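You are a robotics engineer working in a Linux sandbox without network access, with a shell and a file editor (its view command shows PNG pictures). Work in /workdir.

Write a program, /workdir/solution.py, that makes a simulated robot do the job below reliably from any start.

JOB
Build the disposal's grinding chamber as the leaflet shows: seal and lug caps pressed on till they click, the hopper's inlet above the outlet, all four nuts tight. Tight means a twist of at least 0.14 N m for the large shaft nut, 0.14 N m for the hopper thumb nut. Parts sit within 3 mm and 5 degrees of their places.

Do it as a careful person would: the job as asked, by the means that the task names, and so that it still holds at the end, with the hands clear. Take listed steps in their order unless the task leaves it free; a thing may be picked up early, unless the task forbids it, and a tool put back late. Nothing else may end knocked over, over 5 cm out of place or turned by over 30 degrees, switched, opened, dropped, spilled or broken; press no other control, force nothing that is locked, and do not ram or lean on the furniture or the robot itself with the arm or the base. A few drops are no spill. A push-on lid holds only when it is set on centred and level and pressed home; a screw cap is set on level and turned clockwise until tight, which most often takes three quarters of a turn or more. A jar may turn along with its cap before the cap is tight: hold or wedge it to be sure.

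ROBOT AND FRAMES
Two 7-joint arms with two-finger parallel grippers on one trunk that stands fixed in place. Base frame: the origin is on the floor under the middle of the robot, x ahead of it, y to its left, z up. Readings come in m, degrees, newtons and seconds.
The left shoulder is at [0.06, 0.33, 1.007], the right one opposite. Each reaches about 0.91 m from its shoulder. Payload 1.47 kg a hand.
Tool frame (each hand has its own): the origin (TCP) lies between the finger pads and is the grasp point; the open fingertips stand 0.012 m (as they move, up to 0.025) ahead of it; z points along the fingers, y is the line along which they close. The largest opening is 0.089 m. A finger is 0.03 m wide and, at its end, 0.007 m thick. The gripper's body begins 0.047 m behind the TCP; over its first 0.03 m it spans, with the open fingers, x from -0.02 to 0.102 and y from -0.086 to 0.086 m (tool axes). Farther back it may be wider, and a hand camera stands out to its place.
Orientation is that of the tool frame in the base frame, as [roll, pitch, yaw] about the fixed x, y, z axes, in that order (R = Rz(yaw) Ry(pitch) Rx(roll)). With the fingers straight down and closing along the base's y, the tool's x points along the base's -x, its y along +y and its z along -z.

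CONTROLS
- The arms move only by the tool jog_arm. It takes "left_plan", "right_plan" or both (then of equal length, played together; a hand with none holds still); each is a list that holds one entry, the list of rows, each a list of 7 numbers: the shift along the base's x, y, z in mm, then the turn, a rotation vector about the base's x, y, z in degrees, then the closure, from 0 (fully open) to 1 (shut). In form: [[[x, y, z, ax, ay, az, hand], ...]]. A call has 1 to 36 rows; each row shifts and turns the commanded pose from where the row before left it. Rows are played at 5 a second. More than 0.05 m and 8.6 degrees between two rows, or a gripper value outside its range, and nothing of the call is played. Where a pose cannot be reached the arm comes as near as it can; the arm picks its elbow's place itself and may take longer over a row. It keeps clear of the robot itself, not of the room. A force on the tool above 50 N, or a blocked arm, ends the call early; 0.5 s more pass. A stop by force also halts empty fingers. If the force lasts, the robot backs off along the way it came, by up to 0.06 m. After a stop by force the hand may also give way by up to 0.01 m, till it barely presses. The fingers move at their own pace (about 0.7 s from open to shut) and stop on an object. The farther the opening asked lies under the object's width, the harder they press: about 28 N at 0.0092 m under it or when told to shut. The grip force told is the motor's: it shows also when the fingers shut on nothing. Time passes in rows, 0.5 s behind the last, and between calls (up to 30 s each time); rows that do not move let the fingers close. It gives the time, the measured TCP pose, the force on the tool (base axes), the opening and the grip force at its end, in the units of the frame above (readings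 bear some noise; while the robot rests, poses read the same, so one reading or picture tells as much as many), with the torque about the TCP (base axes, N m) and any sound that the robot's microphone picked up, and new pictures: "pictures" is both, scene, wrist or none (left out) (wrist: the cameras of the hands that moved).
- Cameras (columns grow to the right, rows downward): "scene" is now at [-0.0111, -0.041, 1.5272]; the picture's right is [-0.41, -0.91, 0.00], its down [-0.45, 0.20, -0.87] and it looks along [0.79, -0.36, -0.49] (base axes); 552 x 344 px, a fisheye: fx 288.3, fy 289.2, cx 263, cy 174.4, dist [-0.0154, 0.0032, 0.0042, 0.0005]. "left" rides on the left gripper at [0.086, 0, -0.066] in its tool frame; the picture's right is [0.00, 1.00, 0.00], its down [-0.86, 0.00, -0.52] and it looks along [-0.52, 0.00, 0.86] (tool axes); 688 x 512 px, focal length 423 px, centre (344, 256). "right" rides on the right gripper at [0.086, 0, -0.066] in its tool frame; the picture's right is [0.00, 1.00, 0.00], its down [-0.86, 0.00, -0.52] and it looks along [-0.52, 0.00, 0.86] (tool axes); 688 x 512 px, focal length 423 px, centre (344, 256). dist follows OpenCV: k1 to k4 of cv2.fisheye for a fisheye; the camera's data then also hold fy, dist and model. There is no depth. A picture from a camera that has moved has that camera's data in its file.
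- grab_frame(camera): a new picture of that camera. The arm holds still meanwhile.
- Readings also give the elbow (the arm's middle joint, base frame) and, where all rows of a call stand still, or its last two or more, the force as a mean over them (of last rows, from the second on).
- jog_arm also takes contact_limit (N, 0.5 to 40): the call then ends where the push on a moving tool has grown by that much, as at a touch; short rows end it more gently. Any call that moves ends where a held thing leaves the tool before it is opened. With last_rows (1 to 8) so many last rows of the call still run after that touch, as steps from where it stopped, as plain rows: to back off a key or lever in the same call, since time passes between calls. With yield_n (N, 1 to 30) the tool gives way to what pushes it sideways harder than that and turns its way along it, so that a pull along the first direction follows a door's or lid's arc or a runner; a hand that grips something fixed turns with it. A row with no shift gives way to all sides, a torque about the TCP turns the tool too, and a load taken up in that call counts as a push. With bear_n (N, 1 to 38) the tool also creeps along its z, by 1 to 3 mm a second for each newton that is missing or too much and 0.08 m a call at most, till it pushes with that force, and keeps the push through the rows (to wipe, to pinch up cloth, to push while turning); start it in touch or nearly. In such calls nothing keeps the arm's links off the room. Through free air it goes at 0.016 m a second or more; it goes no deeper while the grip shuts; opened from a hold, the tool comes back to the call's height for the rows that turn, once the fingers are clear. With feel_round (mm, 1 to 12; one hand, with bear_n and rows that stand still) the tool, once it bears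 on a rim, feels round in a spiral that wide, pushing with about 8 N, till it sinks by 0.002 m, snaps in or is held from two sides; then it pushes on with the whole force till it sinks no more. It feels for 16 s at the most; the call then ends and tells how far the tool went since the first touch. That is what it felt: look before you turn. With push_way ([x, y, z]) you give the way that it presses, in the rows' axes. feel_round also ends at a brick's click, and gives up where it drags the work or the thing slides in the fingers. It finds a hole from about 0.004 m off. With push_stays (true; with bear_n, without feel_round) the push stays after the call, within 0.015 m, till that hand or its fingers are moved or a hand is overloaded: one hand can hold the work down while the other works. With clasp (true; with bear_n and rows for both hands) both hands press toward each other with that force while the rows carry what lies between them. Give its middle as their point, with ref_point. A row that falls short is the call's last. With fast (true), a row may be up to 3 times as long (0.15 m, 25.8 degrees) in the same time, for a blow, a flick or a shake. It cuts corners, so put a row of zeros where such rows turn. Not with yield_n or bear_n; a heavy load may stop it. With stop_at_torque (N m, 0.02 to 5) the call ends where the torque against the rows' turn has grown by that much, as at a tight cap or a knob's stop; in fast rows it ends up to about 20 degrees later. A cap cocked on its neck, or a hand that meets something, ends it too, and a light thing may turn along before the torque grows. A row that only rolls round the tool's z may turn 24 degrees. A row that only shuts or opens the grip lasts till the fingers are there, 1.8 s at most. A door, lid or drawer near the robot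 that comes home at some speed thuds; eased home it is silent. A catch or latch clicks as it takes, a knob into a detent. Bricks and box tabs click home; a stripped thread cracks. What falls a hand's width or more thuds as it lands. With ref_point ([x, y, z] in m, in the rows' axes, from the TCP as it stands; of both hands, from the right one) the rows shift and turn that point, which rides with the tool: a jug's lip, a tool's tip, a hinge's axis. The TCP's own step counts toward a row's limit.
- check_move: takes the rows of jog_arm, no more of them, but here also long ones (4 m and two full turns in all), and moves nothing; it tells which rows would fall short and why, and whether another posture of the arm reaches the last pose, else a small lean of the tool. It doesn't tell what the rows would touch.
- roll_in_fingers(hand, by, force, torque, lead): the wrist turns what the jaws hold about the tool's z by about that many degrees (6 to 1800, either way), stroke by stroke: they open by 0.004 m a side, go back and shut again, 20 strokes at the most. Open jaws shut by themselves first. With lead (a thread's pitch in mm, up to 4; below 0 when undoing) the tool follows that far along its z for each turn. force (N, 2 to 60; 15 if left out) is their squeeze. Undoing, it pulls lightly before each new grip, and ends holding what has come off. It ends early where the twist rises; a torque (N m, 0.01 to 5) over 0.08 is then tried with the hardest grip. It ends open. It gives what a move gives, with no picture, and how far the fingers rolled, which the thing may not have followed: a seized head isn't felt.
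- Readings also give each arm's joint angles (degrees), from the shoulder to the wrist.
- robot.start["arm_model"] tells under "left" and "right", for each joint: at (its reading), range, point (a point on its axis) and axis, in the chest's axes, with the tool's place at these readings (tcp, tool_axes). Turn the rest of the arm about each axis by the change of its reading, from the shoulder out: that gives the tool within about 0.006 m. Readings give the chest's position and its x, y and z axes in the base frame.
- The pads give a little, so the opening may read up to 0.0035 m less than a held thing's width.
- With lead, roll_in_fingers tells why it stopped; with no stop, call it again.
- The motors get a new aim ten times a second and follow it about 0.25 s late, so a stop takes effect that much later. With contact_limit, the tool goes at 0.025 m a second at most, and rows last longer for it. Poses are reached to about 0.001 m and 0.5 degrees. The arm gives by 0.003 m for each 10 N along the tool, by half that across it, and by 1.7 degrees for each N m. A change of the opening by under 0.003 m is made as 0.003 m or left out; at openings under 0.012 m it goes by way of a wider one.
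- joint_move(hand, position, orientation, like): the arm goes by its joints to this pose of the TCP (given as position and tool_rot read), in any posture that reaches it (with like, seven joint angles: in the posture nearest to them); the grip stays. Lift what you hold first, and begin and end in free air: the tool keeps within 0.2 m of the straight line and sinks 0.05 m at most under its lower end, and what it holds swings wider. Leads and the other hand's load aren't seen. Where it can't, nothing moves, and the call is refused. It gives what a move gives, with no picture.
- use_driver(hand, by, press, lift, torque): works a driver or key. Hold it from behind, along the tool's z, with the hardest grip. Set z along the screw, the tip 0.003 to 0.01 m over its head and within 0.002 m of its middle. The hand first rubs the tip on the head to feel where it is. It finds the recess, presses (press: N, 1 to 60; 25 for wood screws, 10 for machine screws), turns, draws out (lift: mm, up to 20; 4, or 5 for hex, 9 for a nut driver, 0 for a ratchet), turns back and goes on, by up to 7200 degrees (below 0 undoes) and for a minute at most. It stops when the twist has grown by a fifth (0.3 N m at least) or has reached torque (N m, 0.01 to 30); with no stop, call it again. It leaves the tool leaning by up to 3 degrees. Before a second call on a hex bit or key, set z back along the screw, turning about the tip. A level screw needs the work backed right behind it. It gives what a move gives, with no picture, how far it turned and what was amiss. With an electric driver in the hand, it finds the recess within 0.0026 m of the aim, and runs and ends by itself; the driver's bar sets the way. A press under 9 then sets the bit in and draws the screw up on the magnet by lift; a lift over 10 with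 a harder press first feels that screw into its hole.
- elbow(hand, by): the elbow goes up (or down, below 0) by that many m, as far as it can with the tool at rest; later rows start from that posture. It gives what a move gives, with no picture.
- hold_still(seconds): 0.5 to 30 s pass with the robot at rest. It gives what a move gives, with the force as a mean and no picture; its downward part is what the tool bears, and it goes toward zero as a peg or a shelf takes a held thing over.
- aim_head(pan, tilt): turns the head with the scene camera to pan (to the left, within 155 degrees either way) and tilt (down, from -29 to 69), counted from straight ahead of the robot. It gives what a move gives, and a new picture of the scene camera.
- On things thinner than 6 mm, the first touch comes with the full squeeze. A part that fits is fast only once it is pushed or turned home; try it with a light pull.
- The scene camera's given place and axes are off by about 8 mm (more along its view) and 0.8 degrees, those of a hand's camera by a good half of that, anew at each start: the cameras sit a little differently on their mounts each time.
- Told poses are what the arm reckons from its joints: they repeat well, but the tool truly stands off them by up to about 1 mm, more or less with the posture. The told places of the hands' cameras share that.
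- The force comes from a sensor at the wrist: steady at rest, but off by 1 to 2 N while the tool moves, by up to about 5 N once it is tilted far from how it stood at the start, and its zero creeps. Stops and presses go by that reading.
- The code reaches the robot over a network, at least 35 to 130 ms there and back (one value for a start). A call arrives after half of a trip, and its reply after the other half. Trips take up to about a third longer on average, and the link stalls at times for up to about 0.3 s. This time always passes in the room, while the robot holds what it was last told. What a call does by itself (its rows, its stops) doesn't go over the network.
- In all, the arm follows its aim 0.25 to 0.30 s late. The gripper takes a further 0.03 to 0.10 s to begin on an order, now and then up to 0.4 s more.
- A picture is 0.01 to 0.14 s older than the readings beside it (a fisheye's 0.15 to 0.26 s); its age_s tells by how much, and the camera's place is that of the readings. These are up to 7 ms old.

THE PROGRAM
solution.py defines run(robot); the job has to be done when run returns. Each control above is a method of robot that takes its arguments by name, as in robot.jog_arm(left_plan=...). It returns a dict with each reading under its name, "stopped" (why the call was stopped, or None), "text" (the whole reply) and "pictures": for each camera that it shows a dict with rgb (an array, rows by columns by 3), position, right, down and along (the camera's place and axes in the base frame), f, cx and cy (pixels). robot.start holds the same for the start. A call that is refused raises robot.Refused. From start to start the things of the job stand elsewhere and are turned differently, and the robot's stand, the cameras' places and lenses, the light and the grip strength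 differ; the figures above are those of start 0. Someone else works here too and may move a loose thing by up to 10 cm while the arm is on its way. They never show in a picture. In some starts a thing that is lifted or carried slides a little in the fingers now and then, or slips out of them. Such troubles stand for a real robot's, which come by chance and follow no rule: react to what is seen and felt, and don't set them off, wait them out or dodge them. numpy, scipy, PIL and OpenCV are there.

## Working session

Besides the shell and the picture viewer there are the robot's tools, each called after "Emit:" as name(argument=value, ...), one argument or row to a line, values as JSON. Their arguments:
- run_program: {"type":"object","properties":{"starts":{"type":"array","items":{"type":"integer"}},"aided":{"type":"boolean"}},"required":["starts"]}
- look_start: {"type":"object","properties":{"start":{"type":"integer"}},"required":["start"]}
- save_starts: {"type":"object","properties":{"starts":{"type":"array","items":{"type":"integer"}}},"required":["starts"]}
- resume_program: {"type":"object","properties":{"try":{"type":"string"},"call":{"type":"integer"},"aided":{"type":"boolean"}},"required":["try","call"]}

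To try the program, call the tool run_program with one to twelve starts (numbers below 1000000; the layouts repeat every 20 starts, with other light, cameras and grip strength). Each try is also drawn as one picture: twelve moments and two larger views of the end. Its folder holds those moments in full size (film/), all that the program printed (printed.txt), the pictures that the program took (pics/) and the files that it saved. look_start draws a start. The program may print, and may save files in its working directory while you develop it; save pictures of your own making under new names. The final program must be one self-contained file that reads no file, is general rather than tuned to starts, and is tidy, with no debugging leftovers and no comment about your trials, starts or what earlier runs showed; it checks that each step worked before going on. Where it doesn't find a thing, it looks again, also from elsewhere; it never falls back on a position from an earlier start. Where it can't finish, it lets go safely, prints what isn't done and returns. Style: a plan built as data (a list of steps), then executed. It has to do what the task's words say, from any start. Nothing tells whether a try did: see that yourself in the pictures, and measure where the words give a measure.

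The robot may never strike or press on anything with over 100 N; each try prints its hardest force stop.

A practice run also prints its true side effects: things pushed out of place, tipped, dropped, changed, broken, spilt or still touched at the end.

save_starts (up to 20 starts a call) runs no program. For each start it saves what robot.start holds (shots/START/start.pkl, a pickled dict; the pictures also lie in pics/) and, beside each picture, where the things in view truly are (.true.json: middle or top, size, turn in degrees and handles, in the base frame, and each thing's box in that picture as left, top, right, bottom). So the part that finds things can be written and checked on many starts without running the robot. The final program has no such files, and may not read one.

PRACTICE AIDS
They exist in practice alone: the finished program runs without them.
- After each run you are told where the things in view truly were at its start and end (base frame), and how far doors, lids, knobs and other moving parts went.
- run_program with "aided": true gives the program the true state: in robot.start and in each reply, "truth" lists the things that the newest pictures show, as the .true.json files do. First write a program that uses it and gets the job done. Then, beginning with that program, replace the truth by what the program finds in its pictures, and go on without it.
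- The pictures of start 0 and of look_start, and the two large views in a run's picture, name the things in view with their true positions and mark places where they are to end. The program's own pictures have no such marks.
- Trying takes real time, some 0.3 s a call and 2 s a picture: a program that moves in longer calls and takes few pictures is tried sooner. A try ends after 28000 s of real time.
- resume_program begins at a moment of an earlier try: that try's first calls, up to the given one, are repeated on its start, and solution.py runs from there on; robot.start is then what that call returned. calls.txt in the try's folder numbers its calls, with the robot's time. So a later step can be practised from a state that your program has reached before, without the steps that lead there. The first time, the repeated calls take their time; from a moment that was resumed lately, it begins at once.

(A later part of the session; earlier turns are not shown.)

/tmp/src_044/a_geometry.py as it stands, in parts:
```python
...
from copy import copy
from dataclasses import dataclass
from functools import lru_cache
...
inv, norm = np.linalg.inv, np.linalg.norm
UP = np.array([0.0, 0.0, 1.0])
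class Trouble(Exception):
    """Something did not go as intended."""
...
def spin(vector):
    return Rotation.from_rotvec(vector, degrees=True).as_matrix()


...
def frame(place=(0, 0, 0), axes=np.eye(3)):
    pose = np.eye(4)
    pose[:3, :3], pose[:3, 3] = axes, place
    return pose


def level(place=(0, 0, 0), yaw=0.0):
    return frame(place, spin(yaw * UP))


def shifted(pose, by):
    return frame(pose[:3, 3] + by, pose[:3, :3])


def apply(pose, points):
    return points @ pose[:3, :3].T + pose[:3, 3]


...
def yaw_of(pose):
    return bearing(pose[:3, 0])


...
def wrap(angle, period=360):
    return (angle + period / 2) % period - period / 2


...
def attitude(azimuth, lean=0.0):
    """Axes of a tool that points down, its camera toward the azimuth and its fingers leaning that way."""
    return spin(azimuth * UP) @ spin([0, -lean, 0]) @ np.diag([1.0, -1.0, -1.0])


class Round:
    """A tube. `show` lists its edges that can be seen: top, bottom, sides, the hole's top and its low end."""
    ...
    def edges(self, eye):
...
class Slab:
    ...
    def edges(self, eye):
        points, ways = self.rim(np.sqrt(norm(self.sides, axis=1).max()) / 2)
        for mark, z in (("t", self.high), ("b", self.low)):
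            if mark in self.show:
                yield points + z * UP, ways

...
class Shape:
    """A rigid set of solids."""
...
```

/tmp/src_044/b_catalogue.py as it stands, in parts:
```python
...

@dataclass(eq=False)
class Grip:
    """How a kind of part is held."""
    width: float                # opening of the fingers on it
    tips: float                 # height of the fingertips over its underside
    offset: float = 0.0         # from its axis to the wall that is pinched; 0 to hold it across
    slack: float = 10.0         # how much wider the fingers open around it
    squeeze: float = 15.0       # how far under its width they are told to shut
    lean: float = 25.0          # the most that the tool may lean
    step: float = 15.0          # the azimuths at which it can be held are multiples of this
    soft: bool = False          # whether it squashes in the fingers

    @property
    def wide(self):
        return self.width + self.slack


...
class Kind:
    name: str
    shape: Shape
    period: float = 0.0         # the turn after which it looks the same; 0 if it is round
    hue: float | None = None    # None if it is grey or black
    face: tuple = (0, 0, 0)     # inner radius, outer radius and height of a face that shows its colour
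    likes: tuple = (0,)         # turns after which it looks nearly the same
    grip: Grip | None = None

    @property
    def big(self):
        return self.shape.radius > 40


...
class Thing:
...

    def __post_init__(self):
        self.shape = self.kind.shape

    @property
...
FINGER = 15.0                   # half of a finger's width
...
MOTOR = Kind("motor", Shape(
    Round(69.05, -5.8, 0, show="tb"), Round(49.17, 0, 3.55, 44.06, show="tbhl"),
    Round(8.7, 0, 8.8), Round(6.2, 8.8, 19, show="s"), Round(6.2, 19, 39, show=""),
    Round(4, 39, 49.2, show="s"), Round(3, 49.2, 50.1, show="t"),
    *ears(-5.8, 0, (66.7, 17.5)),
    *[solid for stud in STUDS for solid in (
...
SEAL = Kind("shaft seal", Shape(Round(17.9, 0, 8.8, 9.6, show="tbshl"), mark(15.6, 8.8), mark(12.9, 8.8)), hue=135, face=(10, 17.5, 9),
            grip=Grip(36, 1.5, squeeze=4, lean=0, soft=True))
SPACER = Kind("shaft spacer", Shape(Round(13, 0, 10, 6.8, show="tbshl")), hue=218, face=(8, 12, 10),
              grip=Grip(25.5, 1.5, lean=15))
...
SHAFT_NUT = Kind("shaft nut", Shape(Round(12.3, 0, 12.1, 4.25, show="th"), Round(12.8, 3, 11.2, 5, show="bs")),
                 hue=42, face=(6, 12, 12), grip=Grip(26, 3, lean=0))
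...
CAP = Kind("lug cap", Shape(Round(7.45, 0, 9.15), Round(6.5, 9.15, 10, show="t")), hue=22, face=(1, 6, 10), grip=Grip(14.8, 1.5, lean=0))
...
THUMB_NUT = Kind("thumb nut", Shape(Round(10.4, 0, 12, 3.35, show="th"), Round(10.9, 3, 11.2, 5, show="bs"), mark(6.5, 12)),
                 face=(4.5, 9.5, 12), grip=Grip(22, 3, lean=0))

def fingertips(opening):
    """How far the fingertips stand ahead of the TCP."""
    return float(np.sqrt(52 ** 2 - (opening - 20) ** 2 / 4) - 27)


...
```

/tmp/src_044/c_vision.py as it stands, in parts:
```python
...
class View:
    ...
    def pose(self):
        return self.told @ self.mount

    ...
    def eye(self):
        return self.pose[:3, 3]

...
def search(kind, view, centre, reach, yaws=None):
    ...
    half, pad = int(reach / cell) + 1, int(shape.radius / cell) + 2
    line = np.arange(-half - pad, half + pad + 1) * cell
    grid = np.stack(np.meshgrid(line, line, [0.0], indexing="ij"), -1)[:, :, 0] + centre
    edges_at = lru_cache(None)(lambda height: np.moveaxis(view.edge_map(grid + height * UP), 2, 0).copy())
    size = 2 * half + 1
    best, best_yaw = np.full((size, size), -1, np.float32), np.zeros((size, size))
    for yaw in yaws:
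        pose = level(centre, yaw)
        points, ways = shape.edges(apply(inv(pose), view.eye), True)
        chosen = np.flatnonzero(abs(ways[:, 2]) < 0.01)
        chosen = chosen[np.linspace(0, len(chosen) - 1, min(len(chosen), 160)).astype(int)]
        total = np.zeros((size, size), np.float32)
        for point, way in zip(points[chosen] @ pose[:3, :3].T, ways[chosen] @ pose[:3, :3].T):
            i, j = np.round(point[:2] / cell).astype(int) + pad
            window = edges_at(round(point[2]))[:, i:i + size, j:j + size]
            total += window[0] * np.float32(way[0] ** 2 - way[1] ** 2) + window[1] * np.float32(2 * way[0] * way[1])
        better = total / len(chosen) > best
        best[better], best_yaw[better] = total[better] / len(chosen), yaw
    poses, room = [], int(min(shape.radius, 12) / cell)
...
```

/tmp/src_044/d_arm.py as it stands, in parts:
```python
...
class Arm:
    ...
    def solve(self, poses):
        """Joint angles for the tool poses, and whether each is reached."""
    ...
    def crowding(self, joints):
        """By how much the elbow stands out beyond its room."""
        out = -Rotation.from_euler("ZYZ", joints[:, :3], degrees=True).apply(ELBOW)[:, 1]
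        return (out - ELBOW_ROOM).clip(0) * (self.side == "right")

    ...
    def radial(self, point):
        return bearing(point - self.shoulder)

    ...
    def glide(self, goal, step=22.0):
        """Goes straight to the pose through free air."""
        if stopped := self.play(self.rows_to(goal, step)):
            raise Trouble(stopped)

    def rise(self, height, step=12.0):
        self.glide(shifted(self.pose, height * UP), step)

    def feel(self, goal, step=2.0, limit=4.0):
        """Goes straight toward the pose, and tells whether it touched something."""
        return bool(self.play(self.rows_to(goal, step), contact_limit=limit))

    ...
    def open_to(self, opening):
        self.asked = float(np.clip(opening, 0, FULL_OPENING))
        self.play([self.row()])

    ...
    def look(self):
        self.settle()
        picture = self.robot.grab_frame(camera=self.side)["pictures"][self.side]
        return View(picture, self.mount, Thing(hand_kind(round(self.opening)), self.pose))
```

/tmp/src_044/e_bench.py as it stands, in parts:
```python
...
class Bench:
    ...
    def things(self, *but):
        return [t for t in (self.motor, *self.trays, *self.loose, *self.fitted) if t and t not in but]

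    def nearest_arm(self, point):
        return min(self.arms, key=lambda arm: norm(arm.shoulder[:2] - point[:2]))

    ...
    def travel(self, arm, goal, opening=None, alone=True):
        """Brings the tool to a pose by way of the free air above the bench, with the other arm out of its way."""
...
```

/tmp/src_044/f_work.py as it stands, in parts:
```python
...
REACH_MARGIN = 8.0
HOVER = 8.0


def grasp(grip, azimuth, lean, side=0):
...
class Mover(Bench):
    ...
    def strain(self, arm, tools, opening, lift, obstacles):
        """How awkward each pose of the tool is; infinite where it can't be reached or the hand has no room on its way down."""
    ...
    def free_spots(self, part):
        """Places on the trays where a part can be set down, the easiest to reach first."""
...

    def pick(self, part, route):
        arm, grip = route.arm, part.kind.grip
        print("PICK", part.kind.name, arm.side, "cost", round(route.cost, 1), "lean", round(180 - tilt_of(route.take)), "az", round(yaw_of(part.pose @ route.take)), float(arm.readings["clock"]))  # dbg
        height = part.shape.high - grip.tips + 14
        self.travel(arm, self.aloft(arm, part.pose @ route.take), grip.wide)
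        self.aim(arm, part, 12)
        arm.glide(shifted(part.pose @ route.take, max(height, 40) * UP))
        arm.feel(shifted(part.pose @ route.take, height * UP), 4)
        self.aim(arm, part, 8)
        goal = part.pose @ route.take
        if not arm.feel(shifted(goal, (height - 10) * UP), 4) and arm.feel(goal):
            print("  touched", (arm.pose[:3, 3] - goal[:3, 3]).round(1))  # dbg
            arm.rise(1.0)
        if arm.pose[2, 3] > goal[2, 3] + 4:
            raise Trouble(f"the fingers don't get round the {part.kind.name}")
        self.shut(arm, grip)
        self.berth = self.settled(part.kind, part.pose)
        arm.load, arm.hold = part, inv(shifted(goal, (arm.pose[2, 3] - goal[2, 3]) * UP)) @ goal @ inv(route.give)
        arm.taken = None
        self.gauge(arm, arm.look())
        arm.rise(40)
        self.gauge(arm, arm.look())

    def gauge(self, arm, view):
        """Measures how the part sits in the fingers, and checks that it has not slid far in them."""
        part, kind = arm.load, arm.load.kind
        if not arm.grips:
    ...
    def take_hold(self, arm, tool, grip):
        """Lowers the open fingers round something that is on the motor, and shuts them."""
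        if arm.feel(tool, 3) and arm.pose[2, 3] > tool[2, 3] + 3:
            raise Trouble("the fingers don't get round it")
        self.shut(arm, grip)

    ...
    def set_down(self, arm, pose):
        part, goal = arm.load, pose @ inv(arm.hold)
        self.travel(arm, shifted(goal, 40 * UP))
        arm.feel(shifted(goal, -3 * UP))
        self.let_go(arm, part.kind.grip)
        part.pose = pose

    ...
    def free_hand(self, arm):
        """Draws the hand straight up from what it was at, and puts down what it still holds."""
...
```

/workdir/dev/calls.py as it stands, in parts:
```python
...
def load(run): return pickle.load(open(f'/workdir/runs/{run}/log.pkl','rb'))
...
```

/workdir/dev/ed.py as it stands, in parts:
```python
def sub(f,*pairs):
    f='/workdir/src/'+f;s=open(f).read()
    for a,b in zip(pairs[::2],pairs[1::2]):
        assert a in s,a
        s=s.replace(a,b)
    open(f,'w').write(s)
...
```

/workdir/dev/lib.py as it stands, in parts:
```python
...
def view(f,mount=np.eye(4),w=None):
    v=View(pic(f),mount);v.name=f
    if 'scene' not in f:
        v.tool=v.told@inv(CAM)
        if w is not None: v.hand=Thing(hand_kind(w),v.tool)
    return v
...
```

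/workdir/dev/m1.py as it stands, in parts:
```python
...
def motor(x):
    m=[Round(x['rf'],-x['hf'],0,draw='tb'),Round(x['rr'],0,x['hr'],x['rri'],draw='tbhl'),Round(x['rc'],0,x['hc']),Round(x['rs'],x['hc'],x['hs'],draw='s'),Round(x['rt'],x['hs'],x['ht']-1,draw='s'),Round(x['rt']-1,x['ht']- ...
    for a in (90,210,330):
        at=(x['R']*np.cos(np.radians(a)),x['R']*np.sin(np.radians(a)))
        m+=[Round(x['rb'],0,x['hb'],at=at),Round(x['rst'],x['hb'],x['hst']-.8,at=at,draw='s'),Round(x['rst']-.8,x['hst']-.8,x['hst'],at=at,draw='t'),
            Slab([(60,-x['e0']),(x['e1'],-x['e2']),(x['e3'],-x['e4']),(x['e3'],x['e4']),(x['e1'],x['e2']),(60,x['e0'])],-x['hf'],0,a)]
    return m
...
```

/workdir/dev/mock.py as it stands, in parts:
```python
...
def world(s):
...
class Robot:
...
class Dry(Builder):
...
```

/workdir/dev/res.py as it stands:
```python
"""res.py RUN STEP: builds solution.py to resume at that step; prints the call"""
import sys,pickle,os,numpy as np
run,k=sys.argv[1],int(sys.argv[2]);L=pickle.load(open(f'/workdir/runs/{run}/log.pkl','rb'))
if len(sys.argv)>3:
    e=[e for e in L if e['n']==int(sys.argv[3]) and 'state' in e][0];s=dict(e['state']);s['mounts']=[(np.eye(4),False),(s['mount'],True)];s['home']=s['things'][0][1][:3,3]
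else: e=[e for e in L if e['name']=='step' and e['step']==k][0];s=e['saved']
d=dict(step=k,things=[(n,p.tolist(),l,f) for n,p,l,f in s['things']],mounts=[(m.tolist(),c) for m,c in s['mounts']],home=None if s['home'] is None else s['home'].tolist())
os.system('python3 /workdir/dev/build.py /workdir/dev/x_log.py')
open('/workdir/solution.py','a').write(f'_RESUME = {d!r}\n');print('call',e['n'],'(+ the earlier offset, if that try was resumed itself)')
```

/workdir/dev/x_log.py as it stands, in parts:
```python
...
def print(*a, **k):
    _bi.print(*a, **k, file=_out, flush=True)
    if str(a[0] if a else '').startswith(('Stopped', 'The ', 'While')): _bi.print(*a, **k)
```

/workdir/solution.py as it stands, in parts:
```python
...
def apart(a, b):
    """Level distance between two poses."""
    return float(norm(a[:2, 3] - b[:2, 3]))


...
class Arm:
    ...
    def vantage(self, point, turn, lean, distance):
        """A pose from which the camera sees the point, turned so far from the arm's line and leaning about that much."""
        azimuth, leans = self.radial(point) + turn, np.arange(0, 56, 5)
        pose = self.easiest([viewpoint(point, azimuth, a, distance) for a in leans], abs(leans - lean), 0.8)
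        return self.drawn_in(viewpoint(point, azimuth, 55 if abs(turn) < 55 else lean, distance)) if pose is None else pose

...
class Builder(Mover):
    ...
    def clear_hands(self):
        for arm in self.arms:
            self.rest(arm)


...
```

View /tmp/m.png

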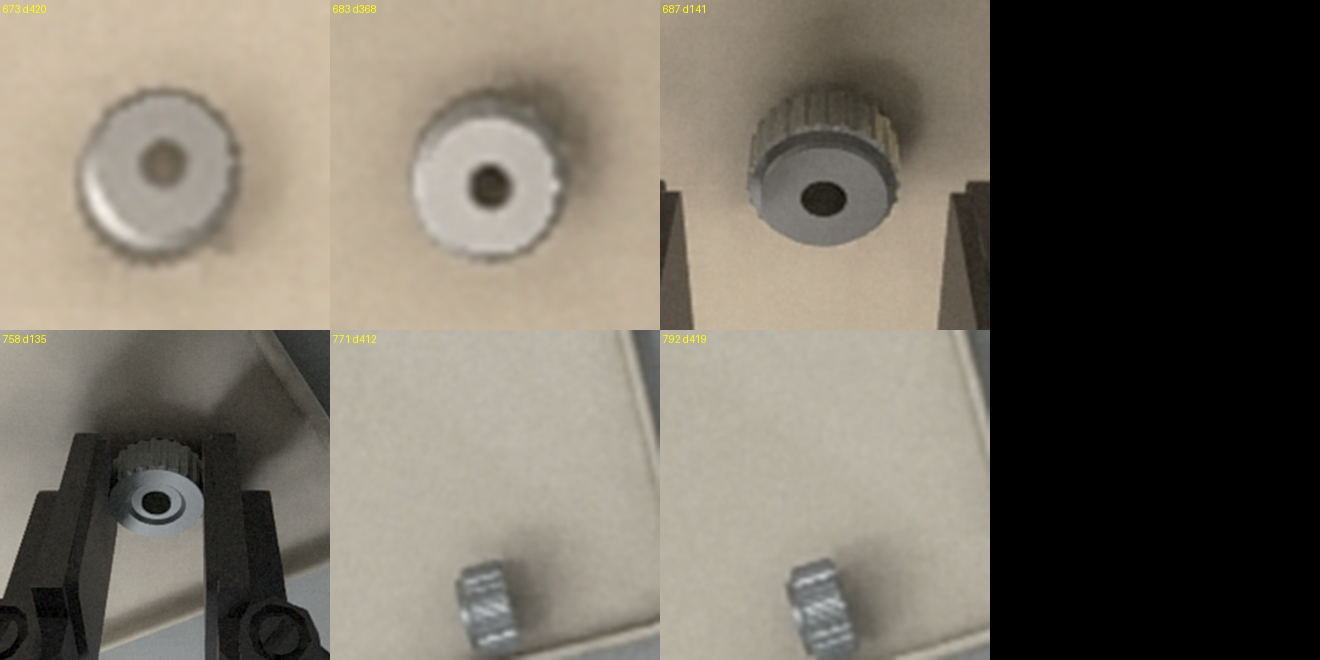

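```bash
cd /workdir/dev; python3 - <<'E'
from ed import *
sub('a_geometry.py','from dataclasses import dataclass','from dataclasses import dataclass, replace')
sub('b_catalogue.py',
"""    grip: Grip | None = None

""","""    grip: Grip | None = None
    quarters: int = 0           # the quarter turns by which it has tumbled

""",
"""    def __post_init__(self):
        self.shape = self.kind.shape
""","""    @property
    def shape(self):
        return self.kind.shape
""",
"""

def fingertips(opening):""","""

def postures(kind, *upturned):
    \"\"\"The ways in which a small round part may rest after a fall: upright, on its rim and, if that shows, upside down.\"\"\"
    radius, height, hole = kind.grip.width / 2, kind.shape.high, kind.shape.solids[0].hole
    lying = Round(radius, -height / 2, height / 2, hole, frame(radius * UP, spin([90, 0, 0])), "tbshl")
    on_rim = replace(kind, shape=Shape(lying), period=180, face=(0, 3, 2 * radius), grip=Grip(height, 8.5, step=180), quarters=1)
    return [kind, on_rim, *([replace(kind, shape=Shape(*upturned), quarters=2)] if upturned else [])]


POSTURES = {kinds[0].name: kinds for kinds in (
    postures(SEAL, *SEAL.shape.solids[:1]),
    postures(SPACER),
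    postures(SHAFT_NUT, *SHAFT_NUT.shape.solids),
    postures(CAP, Round(7.45, 0, 10, 2.5)),
    postures(THUMB_NUT, Round(9.6, 9, 12, 3, show="tbh"), Round(10.9, 0.8, 9, 5, show="tbs")))}


def fingertips(opening):""")
sub('c_vision.py',
"""        points, ways = shape.edges(apply(inv(pose), view.eye), True)
        chosen = np.flatnonzero(abs(ways[:, 2]) < 0.01)
""","""        points, ways = shape.edges(eye := apply(inv(pose), view.eye), True)
        chosen = np.flatnonzero(abs(ways[:, 2]) < 0.9)
        ways = ways - ways[:, 2:] * eye / eye[2]            # as they appear on a level plane
        ways /= norm(ways, axis=1)[:, None] + 1e-9
""")
sub('f_work.py',
"""HOVER = 8.0
""","""HOVER = 8.0
TIP_LEAN, TIP_TURN = 55.0, 85.0     # a part is tipped by taking it with the tool leaning so, and turning the tool back by so much
""",
"""@dataclass
class Route:""","""def tipping(grip, middle, turn):
    \"\"\"The pose of a tool that has the low corners of its fingers on a part, and has turned about the part's middle.\"\"\"
    axes = attitude(0, TIP_LEAN)
    tool = frame(1.5 * UP - axes @ (-FINGER, 0, fingertips(grip.width)), axes)
    return frame(middle * UP, spin([0, turn, 0])) @ frame(-middle * UP) @ tool


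@dataclass
class Route:""",
"""    def pick(self, part, route):
        arm, grip""","""    def seize(self, part, route):
        arm, grip""",
"""        arm.taken = None
        self.gauge(arm, arm.look())
        arm.rise(40)
        self.gauge(arm, arm.look())
""","""        arm.taken = None

    def pick(self, part, route):
        self.seize(part, route)
        self.gauge(route.arm, route.arm.look())
        route.arm.rise(40)
        self.gauge(route.arm, route.arm.look())
""")
s=open('/workdir/src/f_work.py').read()
s+='''
    # parts that have tumbled

    def tipping_place(self, part, grip):
        """An arm that has room to tip a part on a free spot, its pose there, and the route that takes the part there."""
        options, azimuths = [], np.arange(0, 360, 20)
        sweep = [shifted(tipping(grip, 8, turn), turn / 8 * UP) for turn in np.linspace(0, TIP_TURN, 4)]
        for spot in self.free_spots(part)[::2]:
            arm = self.nearest_arm(spot)
            tools = [level(spot, azimuth) @ tool for azimuth in azimuths for tool in sweep]
            costs = self.strain(arm, tools, grip.wide, 30, self.things(part)).reshape(len(azimuths), -1).mean(1)
            if np.isfinite(costs).any():
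                options.append((costs.min() + 0.02 * norm(spot - part.place), arm, level(spot, azimuths[costs.argmin()])))
        for _, arm, place in sorted(options, key=lambda option: option[0])[:6]:
            if (route := self.route(part, place @ level(yaw=90), 40, 25)).arm:
                return arm, place, route
        raise Trouble(f"there is no room to set the {part.kind.name} upright")

    def turn_over(self, part):
        """Takes a part to a free spot and tips it there, a quarter turn at a time."""
        upright = POSTURES[part.kind.name][0]
        grip = upright.grip
        arm, place, route = self.tipping_place(part, grip)
        print("TIP", part.kind.name, part.kind.quarters, arm.side, place[:3, 3].round(), round(yaw_of(place)))  # dbg
        self.seize(part, route)
        route.arm.rise(40)
        self.set_down(route.arm, place @ level(yaw=90))
        take = place @ tipping(grip, 0, 0)
        self.travel(arm, shifted(take, 30 * UP), grip.wide)
        for middle in (upright.shape.high / 2, grip.width / 2)[-part.kind.quarters:]:
            arm.glide(shifted(take, 12 * UP))
            self.take_hold(arm, take, grip)
            arm.rise(20, 6)
            give = place @ tipping(grip, middle, TIP_TURN)
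            arm.glide(shifted(give, 20 * UP))
            arm.feel(shifted(give, -grip.width / 2 * UP))
            print("  tipped", round(arm.pose[2, 3] - give[2, 3], 1), round(arm.opening, 1))  # dbg
            arm.open_to(grip.wide)
            arm.rise(8, 4)
'''
open('/workdir/src/f_work.py','w').write(s)
E
cat > tipm.py <<'E'
import sys
sys.argv,args=sys.argv[:1],sys.argv[1:]
exec(open('mock.py').read())
for n in map(int,args):
  for stage in (0,1):
    r=Robot(n%20);b=r.b=Dry(r);W=world(n);b.motor=[t for t in W if t.kind is MOTOR][0];b.trays=W[-2:];b.loose=[t for t in W if t.kind.grip and (not stage or t.kind is THUMB_NUT)]
    for a in b.arms: a.calibrated=True
    part=[t for t in b.loose if t.kind is (THUMB_NUT if stage else SHAFT_NUT)][0];t=time.time()
    try:
        arm,place,route=b.tipping_place(part,part.kind.grip)
        q=arm.solve([place@tipping(part.kind.grip,8,a) for a in (0,30,60,85)])[0]
        P(n,arm.side,place[:2,3].round(),round(wrap(yaw_of(place)-arm.radial(place[:3,3]))),route.arm.side,q[0].round(),q[-1].round(),arm.crowding(q).max().round(),round(time.time()-t,1))
    except Trouble as e: P(n,e)
E
export OMP_NUM_THREADS=1; python3 tipm.py $(seq 0 15) 17 18 19; python3 -c "
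import pickle;print(pickle.load(open('/workdir/shots/0/start.pkl','rb'))['arm_model']['right']['range'])"
```

```text
0 right [ 568. -458.] -6 right [ 23.  46. -35. 147.  -1. -59.  30.] [  5.  60. -35.  67.  28.  92. -10.] 0.0 1.0
0 right [ 572. -487.] -3 right [ 17.  47. -35. 145.  -6. -60.  30.] [  1.  63. -35.  61.  28.  95. -11.] 10.0 2.6
1 right [ 406. -400.] 11 right [-53.  48.  20. 173. -21. -83. -34.] [ 25.  29. -35. 121.  12.  66. -19.] 159.0 1.4
1 right [ 406. -400.] -9 right [ 44.  56. -35. 174.  12. -83.  47.] [ 20.  29. -35. 120.  20.  68.  -9.] 23.0 3.1
2 right [ 563. -343.] 1 right [ 30.  47. -35. 150. -11. -67.  27.] [ 22.  56. -35.  76.  24.  88. -16.] 0.0 0.9
2 right [ 566. -373.] 5 right [ 24.  47. -35. 148. -16. -68.  26.] [ 19.  57. -35.  74.  23.  88. -18.] 0.0 2.8
3 right [ 572. -388.] 6 right [ 21.  47. -35. 146. -19. -68.  26.] [ 17.  58. -35.  71.  23.  89. -19.] 0.0 0.8
3 right [ 573. -418.] 10 right [ 12.  46. -32. 144. -24. -67.  23.] [ 14.  59. -35.  69.  22.  90. -21.] 0.0 2.3
4 right [ 606. -380.] 5 right [ 22.  48. -35. 140. -19. -62.  28.] [ 12.  67. -35.  54.  26.  97. -16.] 0.0 0.8
4 right [ 599. -439.] -9 right [ 27.  47. -35. 142.   2. -54.  31.] [  3.  67. -35.  53.  31.  99.  -6.] 1.0 2.7
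5 right [ 569. -452.] -7 right [ 25.  46. -35. 147.   0. -59.  30.] [  6.  60. -35.  67.  29.  92. -10.] 0.0 0.7
5 right [ 569. -452.] -7 right [ 25.  46. -35. 147.   0. -59.  30.] [  6.  60. -35.  67.  29.  92. -10.] 0.0 2.8
6 right [ 234. -613.] -42 right [ -20.    4.  -11.  164. -103.   51.  167.] [-35.  22. -35. 130.  30.  63.   8.] 26.0 0.9
6 right [ 277. -654.] -4 right [-13.  52. -35. 168.   2. -82.  35.] [-26.  36. -35. 110.  20.  72. -12.] 50.0 3.0
7 right [ 575. -446.] -7 right [ 26.  46. -35. 146.   1. -57.  31.] [  6.  61. -35.  65.  29.  93.  -9.] 0.0 0.9
7 right [ 575. -476.] -4 right [ 20.  47. -35. 145.  -4. -59.  30.] [  2.  63. -35.  61.  29.  95. -10.] 6.0 3.5
8 right [ 311. -359.] -73 right [ 54.   8. -20. 159. -57.  59. 165.] [-24.   1.  -2. 156.  33.  47.  25.] 23.0 1.3
8 right [ 402. -417.] -6 right [ 37.  58. -35. 173.   8. -87.  44.] [ 17.  29. -35. 120.  19.  68. -10.] 25.0 3.7
9 right [ 606. -472.] 15 right [  18.   31.  -35.  131.  147.   40. -147.] [  2.  71. -35.  45.  23.  99. -22.] 4.0 1.2
9 right [ 602. -442.] -8 right [ 26.  47. -35. 142.   2. -53.  31.] [  2.  68. -35.  50.  32. 100.  -6.] 5.0 3.9
10 right [ 559. -368.] 4 right [ 25.  47. -35. 149. -15. -69.  26.] [ 20.  55. -35.  77.  23.  87. -18.] 0.0 1.3
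10 right [ 559. -368.] 4 right [ 25.  47. -35. 149. -15. -69.  26.] [ 20.  55. -35.  77.  23.  87. -18.] 0.0 4.1
11 right [ 559. -370.] 5 right [ 25.  47. -35. 149. -16. -69.  26.] [ 20.  55. -35.  77.  23.  87. -18.] 0.0 1.4
11 right [ 559. -370.] 5 right [ 25.  47. -35. 149. -16. -69.  26.] [ 20.  55. -35.  77.  23.  87. -18.] 0.0 4.0
12 right [ 596. -382.] 6 right [ 22.  48. -35. 142. -19. -64.  28.] [ 14.  64. -35.  60.  25.  94. -17.] 0.0 1.0
12 right [ 596. -382.] 6 right [ 22.  48. -35. 142. -19. -64.  28.] [ 14.  64. -35.  60.  25.  94. -17.] 0.0 4.0
13 right [ 601. -326.] 0 right [ 33.  47. -35. 143. -10. -60.  29.] [ 18.  65. -35.  58.  28.  96. -13.] 0.0 1.3
13 right [ 603. -386.] 6 right [ 21.  48. -35. 141. -20. -63.  28.] [ 12.  66. -35.  55.  25.  96. -17.] 0.0 3.9
14 right [ 538. -331.] 0 right [ 34.  46. -35. 154.  -8. -70.  28.] [ 25.  51. -35.  85.  24.  84. -15.] 0.0 1.4
14 right [ 538. -331.] 0 right [ 34.  46. -35. 154.  -8. -70.  28.] [ 25.  51. -35.  85.  24.  84. -15.] 0.0 3.6
15 right [ 543. -363.] 4 right [ 26.  47. -35. 152. -14. -71.  26.] [ 22.  52. -35.  83.  22.  84. -18.] 0.0 1.4
15 right [ 543. -363.] 4 right [ 26.  47. -35. 152. -14. -71.  26.] [ 22.  52. -35.  83.  22.  84. -18.] 0.0 4.2
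17 right [ 610. -371.] 4 right [ 24.  48. -35. 140. -17. -62.  29.] [ 12.  68. -35.  51.  27.  98. -15.] 0.0 1.1
17 right [ 612. -401.] 7 right [ 18.  48. -35. 138. -22. -62.  29.] [  9.  69. -35.  48.  26.  99. -17.] 0.0 3.7
18 right [ 561. -431.] -9 right [ 29.  46. -35. 149.   4. -59.  31.] [  9.  57. -35.  73.  29.  90.  -9.] 0.0 1.1
18 right [ 562. -461.] -5 right [ 23.  46. -35. 148.  -1. -60.  30.] [  5.  59. -35.  69.  28.  91. -11.] 0.0 3.5
19 right [ 497. -447.] -5 right [ 26.  47. -35. 159.   1. -70.  31.] [ 12.  46. -35.  93.  24.  80. -12.] 8.0 1.2
19 right [ 495. -507.] 2 right [ 10.  47. -35. 155. -11. -73.  26.] [  5.  49. -35.  88.  22.  82. -17.] 15.0 2.9
[[-175.0, 175.0], [-116.0, 118.0], [-175.0, 175.0], [-3.0, 181.0], [-175.0, 175.0], [-95.0, 178.0], [-175.0, 175.0]]
```

```bash
cd /workdir/dev; python3 - <<'E'
from ed import *
sub('f_work.py',
"""            costs = self.strain(arm, tools, grip.wide, 30, self.things(part)).reshape(len(azimuths), -1).mean(1)
""","""            joints = arm.solve(tools)[0]
            costs = self.strain(arm, tools, grip.wide, 30, self.things(part)) + 0.3 * arm.crowding(joints) + (joints[:, 3] - 155).clip(0)
            costs = costs.reshape(len(azimuths), -1).mean(1) + 0.05 * np.ptp(joints.reshape(len(azimuths), -1, 7), axis=1).max(1)
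""")
E
export OMP_NUM_THREADS=1; python3 tipm.py 0 1 2 6 8 9 17 19
cat > x_tip.py <<'E'

def _views(b, part, arm, tag):
    for turn, lean, dist in ((0, 25, 410), (0, 15, 240), (0, 10, 165), (70, 10, 165), (-70, 25, 165)):
        b.travel(arm, arm.vantage(part.place, turn, lean, dist), 40)
        arm.look()
        print('VIEW', tag, part.kind.name, b.robot.n, part.place.round(1))
def _tiptest(b, name, plan):
    part = min((t for t in b.loose if t.kind.name == name), key=lambda t: apart(t.pose, b.motor.pose)); P = POSTURES[name]
    _o = b.set_down
    def sd(arm, pose): _o(arm, pose); b._p = pose
    b.set_down = sd
    part.kind = replace(P[0], quarters=plan)
    try:
        b.turn_over(part)
    except Trouble as e:
        print('While', e); b.free_hand(b.active)
    b.set_down = _o
    _views(b, part, b.active, plan)
def _run2(robot):
    b = Builder(robot)
    for name, n in _TESTS: _tiptest(b, name, n)
    b.clear_hands()
_run = _run2
E
grep -c . ../runs/044_start120/out.txt; python3 res.py 044_start120 4; cat x_tip.py >> ../solution.py; echo "_TESTS=[('thumb nut',2),('lug cap',2),('shaft nut',2),('shaft seal',2),('shaft spacer',2)]" >> ../solution.py; grep -n "^#[0-9]" -o ../runs/044_start120/out.txt | head -3
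```

```text
0 right [ 568. -458.] -6 right [ 23.  46. -35. 147.  -1. -59.  30.] [  5.  60. -35.  67.  28.  92. -10.] 0.0 1.5
0 right [ 572. -487.] -123 right [ 17.  70. -35.  58.  -6.  97. 132.] [  7.  31. -35. 121.  74.  46.  57.] 1.0 5.4
1 right [ 436. -400.] -69 right [ 52.  22. -35. 143. -62.  49. 153.] [  9.  24. -35. 129.  44.  61.  22.] 19.0 1.7
1 right [ 526. -340.] 1 right [ 32.  47. -35. 156.  -9. -73.  27.] [ 26.  49. -35.  89.  22.  82. -16.] 0.0 3.7
2 right [ 563. -343.] 1 right [ 30.  47. -35. 150. -11. -67.  27.] [ 22.  56. -35.  76.  24.  88. -16.] 0.0 1.2
2 right [ 566. -373.] 5 right [ 24.  47. -35. 148. -16. -68.  26.] [ 19.  57. -35.  74.  23.  88. -18.] 0.0 3.5
6 right [ 234. -613.] -82 right [  8.  22. -35. 144. -48.  55. 153.] [-51.  11. -24. 144.  43.  49.  29.] 6.0 1.1
6 right [ 192. -656.] -72 right [ -3.  20. -35. 146. -59.  51. 155.] [-48.  18. -35. 136.  43.  56.  23.] 15.0 3.5
8 right [ 429. -237.] -34 right [  45.    8.  -11.  159. -117.   47.  167.] [ 39.  31. -35. 117.  31.  70.   4.] 0.0 1.6
8 right [ 521. -355.] 3 right [ 29.  47. -35. 156. -12. -74.  26.] [ 25.  48. -35.  90.  22.  81. -17.] 0.0 5.2
9 right [ 606. -472.] -105 right [ 25.  65. -35.  72. -15.  81. 126.] [  4.  40. -35. 106.  66.  59.  50.] 3.0 1.5
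9 right [ 636. -468.] -107 right [ 21.  72. -35.  57. -13.  87. 123.] [  4.  44. -35.  99.  66.  61.  54.] 2.0 5.1
17 right [ 610. -371.] -116 right [ 31.  69. -35.  61.  -9.  91. 129.] [ 17.  35. -35. 114.  70.  51.  55.] 0.0 1.4
17 right [ 612. -401.] -113 right [ 30.  68. -35.  64. -11.  88. 128.] [ 13.  37. -35. 112.  69.  54.  53.] 0.0 5.3
19 right [ 497. -447.] -5 right [ 26.  47. -35. 159.   1. -70.  31.] [ 12.  46. -35.  93.  24.  80. -12.] 8.0 1.4
19 right [ 557. -449.] -7 right [ 25.  46. -35. 149.   1. -60.  30.] [  7.  57. -35.  73.  28.  90. -10.] 0.0 5.6
187
call 104 (+ the earlier offset, if that try was resumed itself)
1:#0
2:#1
5:#2
```

Emit:
resume_program(
  try="044_start120",
  call=104,
  aided=true,
)

```text
start 120: the program ran to its end; ended at 700 s after 303 calls; force stops 1, the hardest at 50 N; side effects: none; picture: runs/045_start120/film.png
truly, at the start (base frame, m): compact disposal motor middle [0.667, -0.132, 0.825], turned -97.0 degrees; shaft spacer middle [0.564, -0.398, 0.749], turned -83.0 degrees; flywheel middle [0.791, -0.464, 0.754], turned -83.0 degrees; swivel lug middle [0.615, -0.339, 0.748], turned -83.0 degrees; swivel lug middle [0.622, -0.395, 0.748], turned -83.0 degrees; grind ring middle [0.773, -0.343, 0.762], turned -83.0 degrees; body gasket middle [0.591, 0.199, 0.756], turned -90.0 degrees; hopper middle [0.744, 0.146, 0.796], turned -90.0 degrees; shaft seal middle [0.557, -0.343, 0.748], turned -83.0 degrees; large shaft nut middle [0.57, -0.454, 0.75], turned -83.0 degrees; lug cap middle [0.628, -0.447, 0.749], turned -83.0 degrees; lug cap middle [0.635, -0.503, 0.749], turned -83.0 degrees; hopper thumb nut middle [0.577, -0.509, 0.75], turned -83.0 degrees; hopper thumb nut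 middle [0.679, -0.385, 0.75], turned -83.0 degrees; hopper thumb nut middle [0.686, -0.44, 0.75], turned -83.0 degrees; flywheel tray middle [0.684, -0.412, 0.745], turned -83.0 degrees
truly, at the end (base frame, m): compact disposal motor middle [0.629, -0.131, 0.825], turned -98.0 degrees; flywheel middle [0.791, -0.464, 0.754], turned -83.0 degrees; swivel lug middle [0.615, -0.339, 0.748], turned -83.0 degrees; grind ring middle [0.773, -0.343, 0.762], turned -83.0 degrees; body gasket middle [0.591, 0.199, 0.756], turned -90.0 degrees; hopper middle [0.744, 0.146, 0.796], turned -90.0 degrees; shaft seal middle [0.558, -0.343, 0.748], turned -83.0 degrees; hopper thumb nut middle [0.626, -0.415, 0.755], turned 170.0 degrees
While the fingers don't get round it
While stopped in row 2 (right hand): the arm was blocked (forearm on something outside); the commanded pose is now the measured one
While stopped in row 2 (right hand): the held thing left the tool; the commanded pose is now the measured one
While stopped in row 9 (right hand): the force on the tool passed its limit at 50 N (the readings are from after the stop); the commanded pose is now the measured one
```

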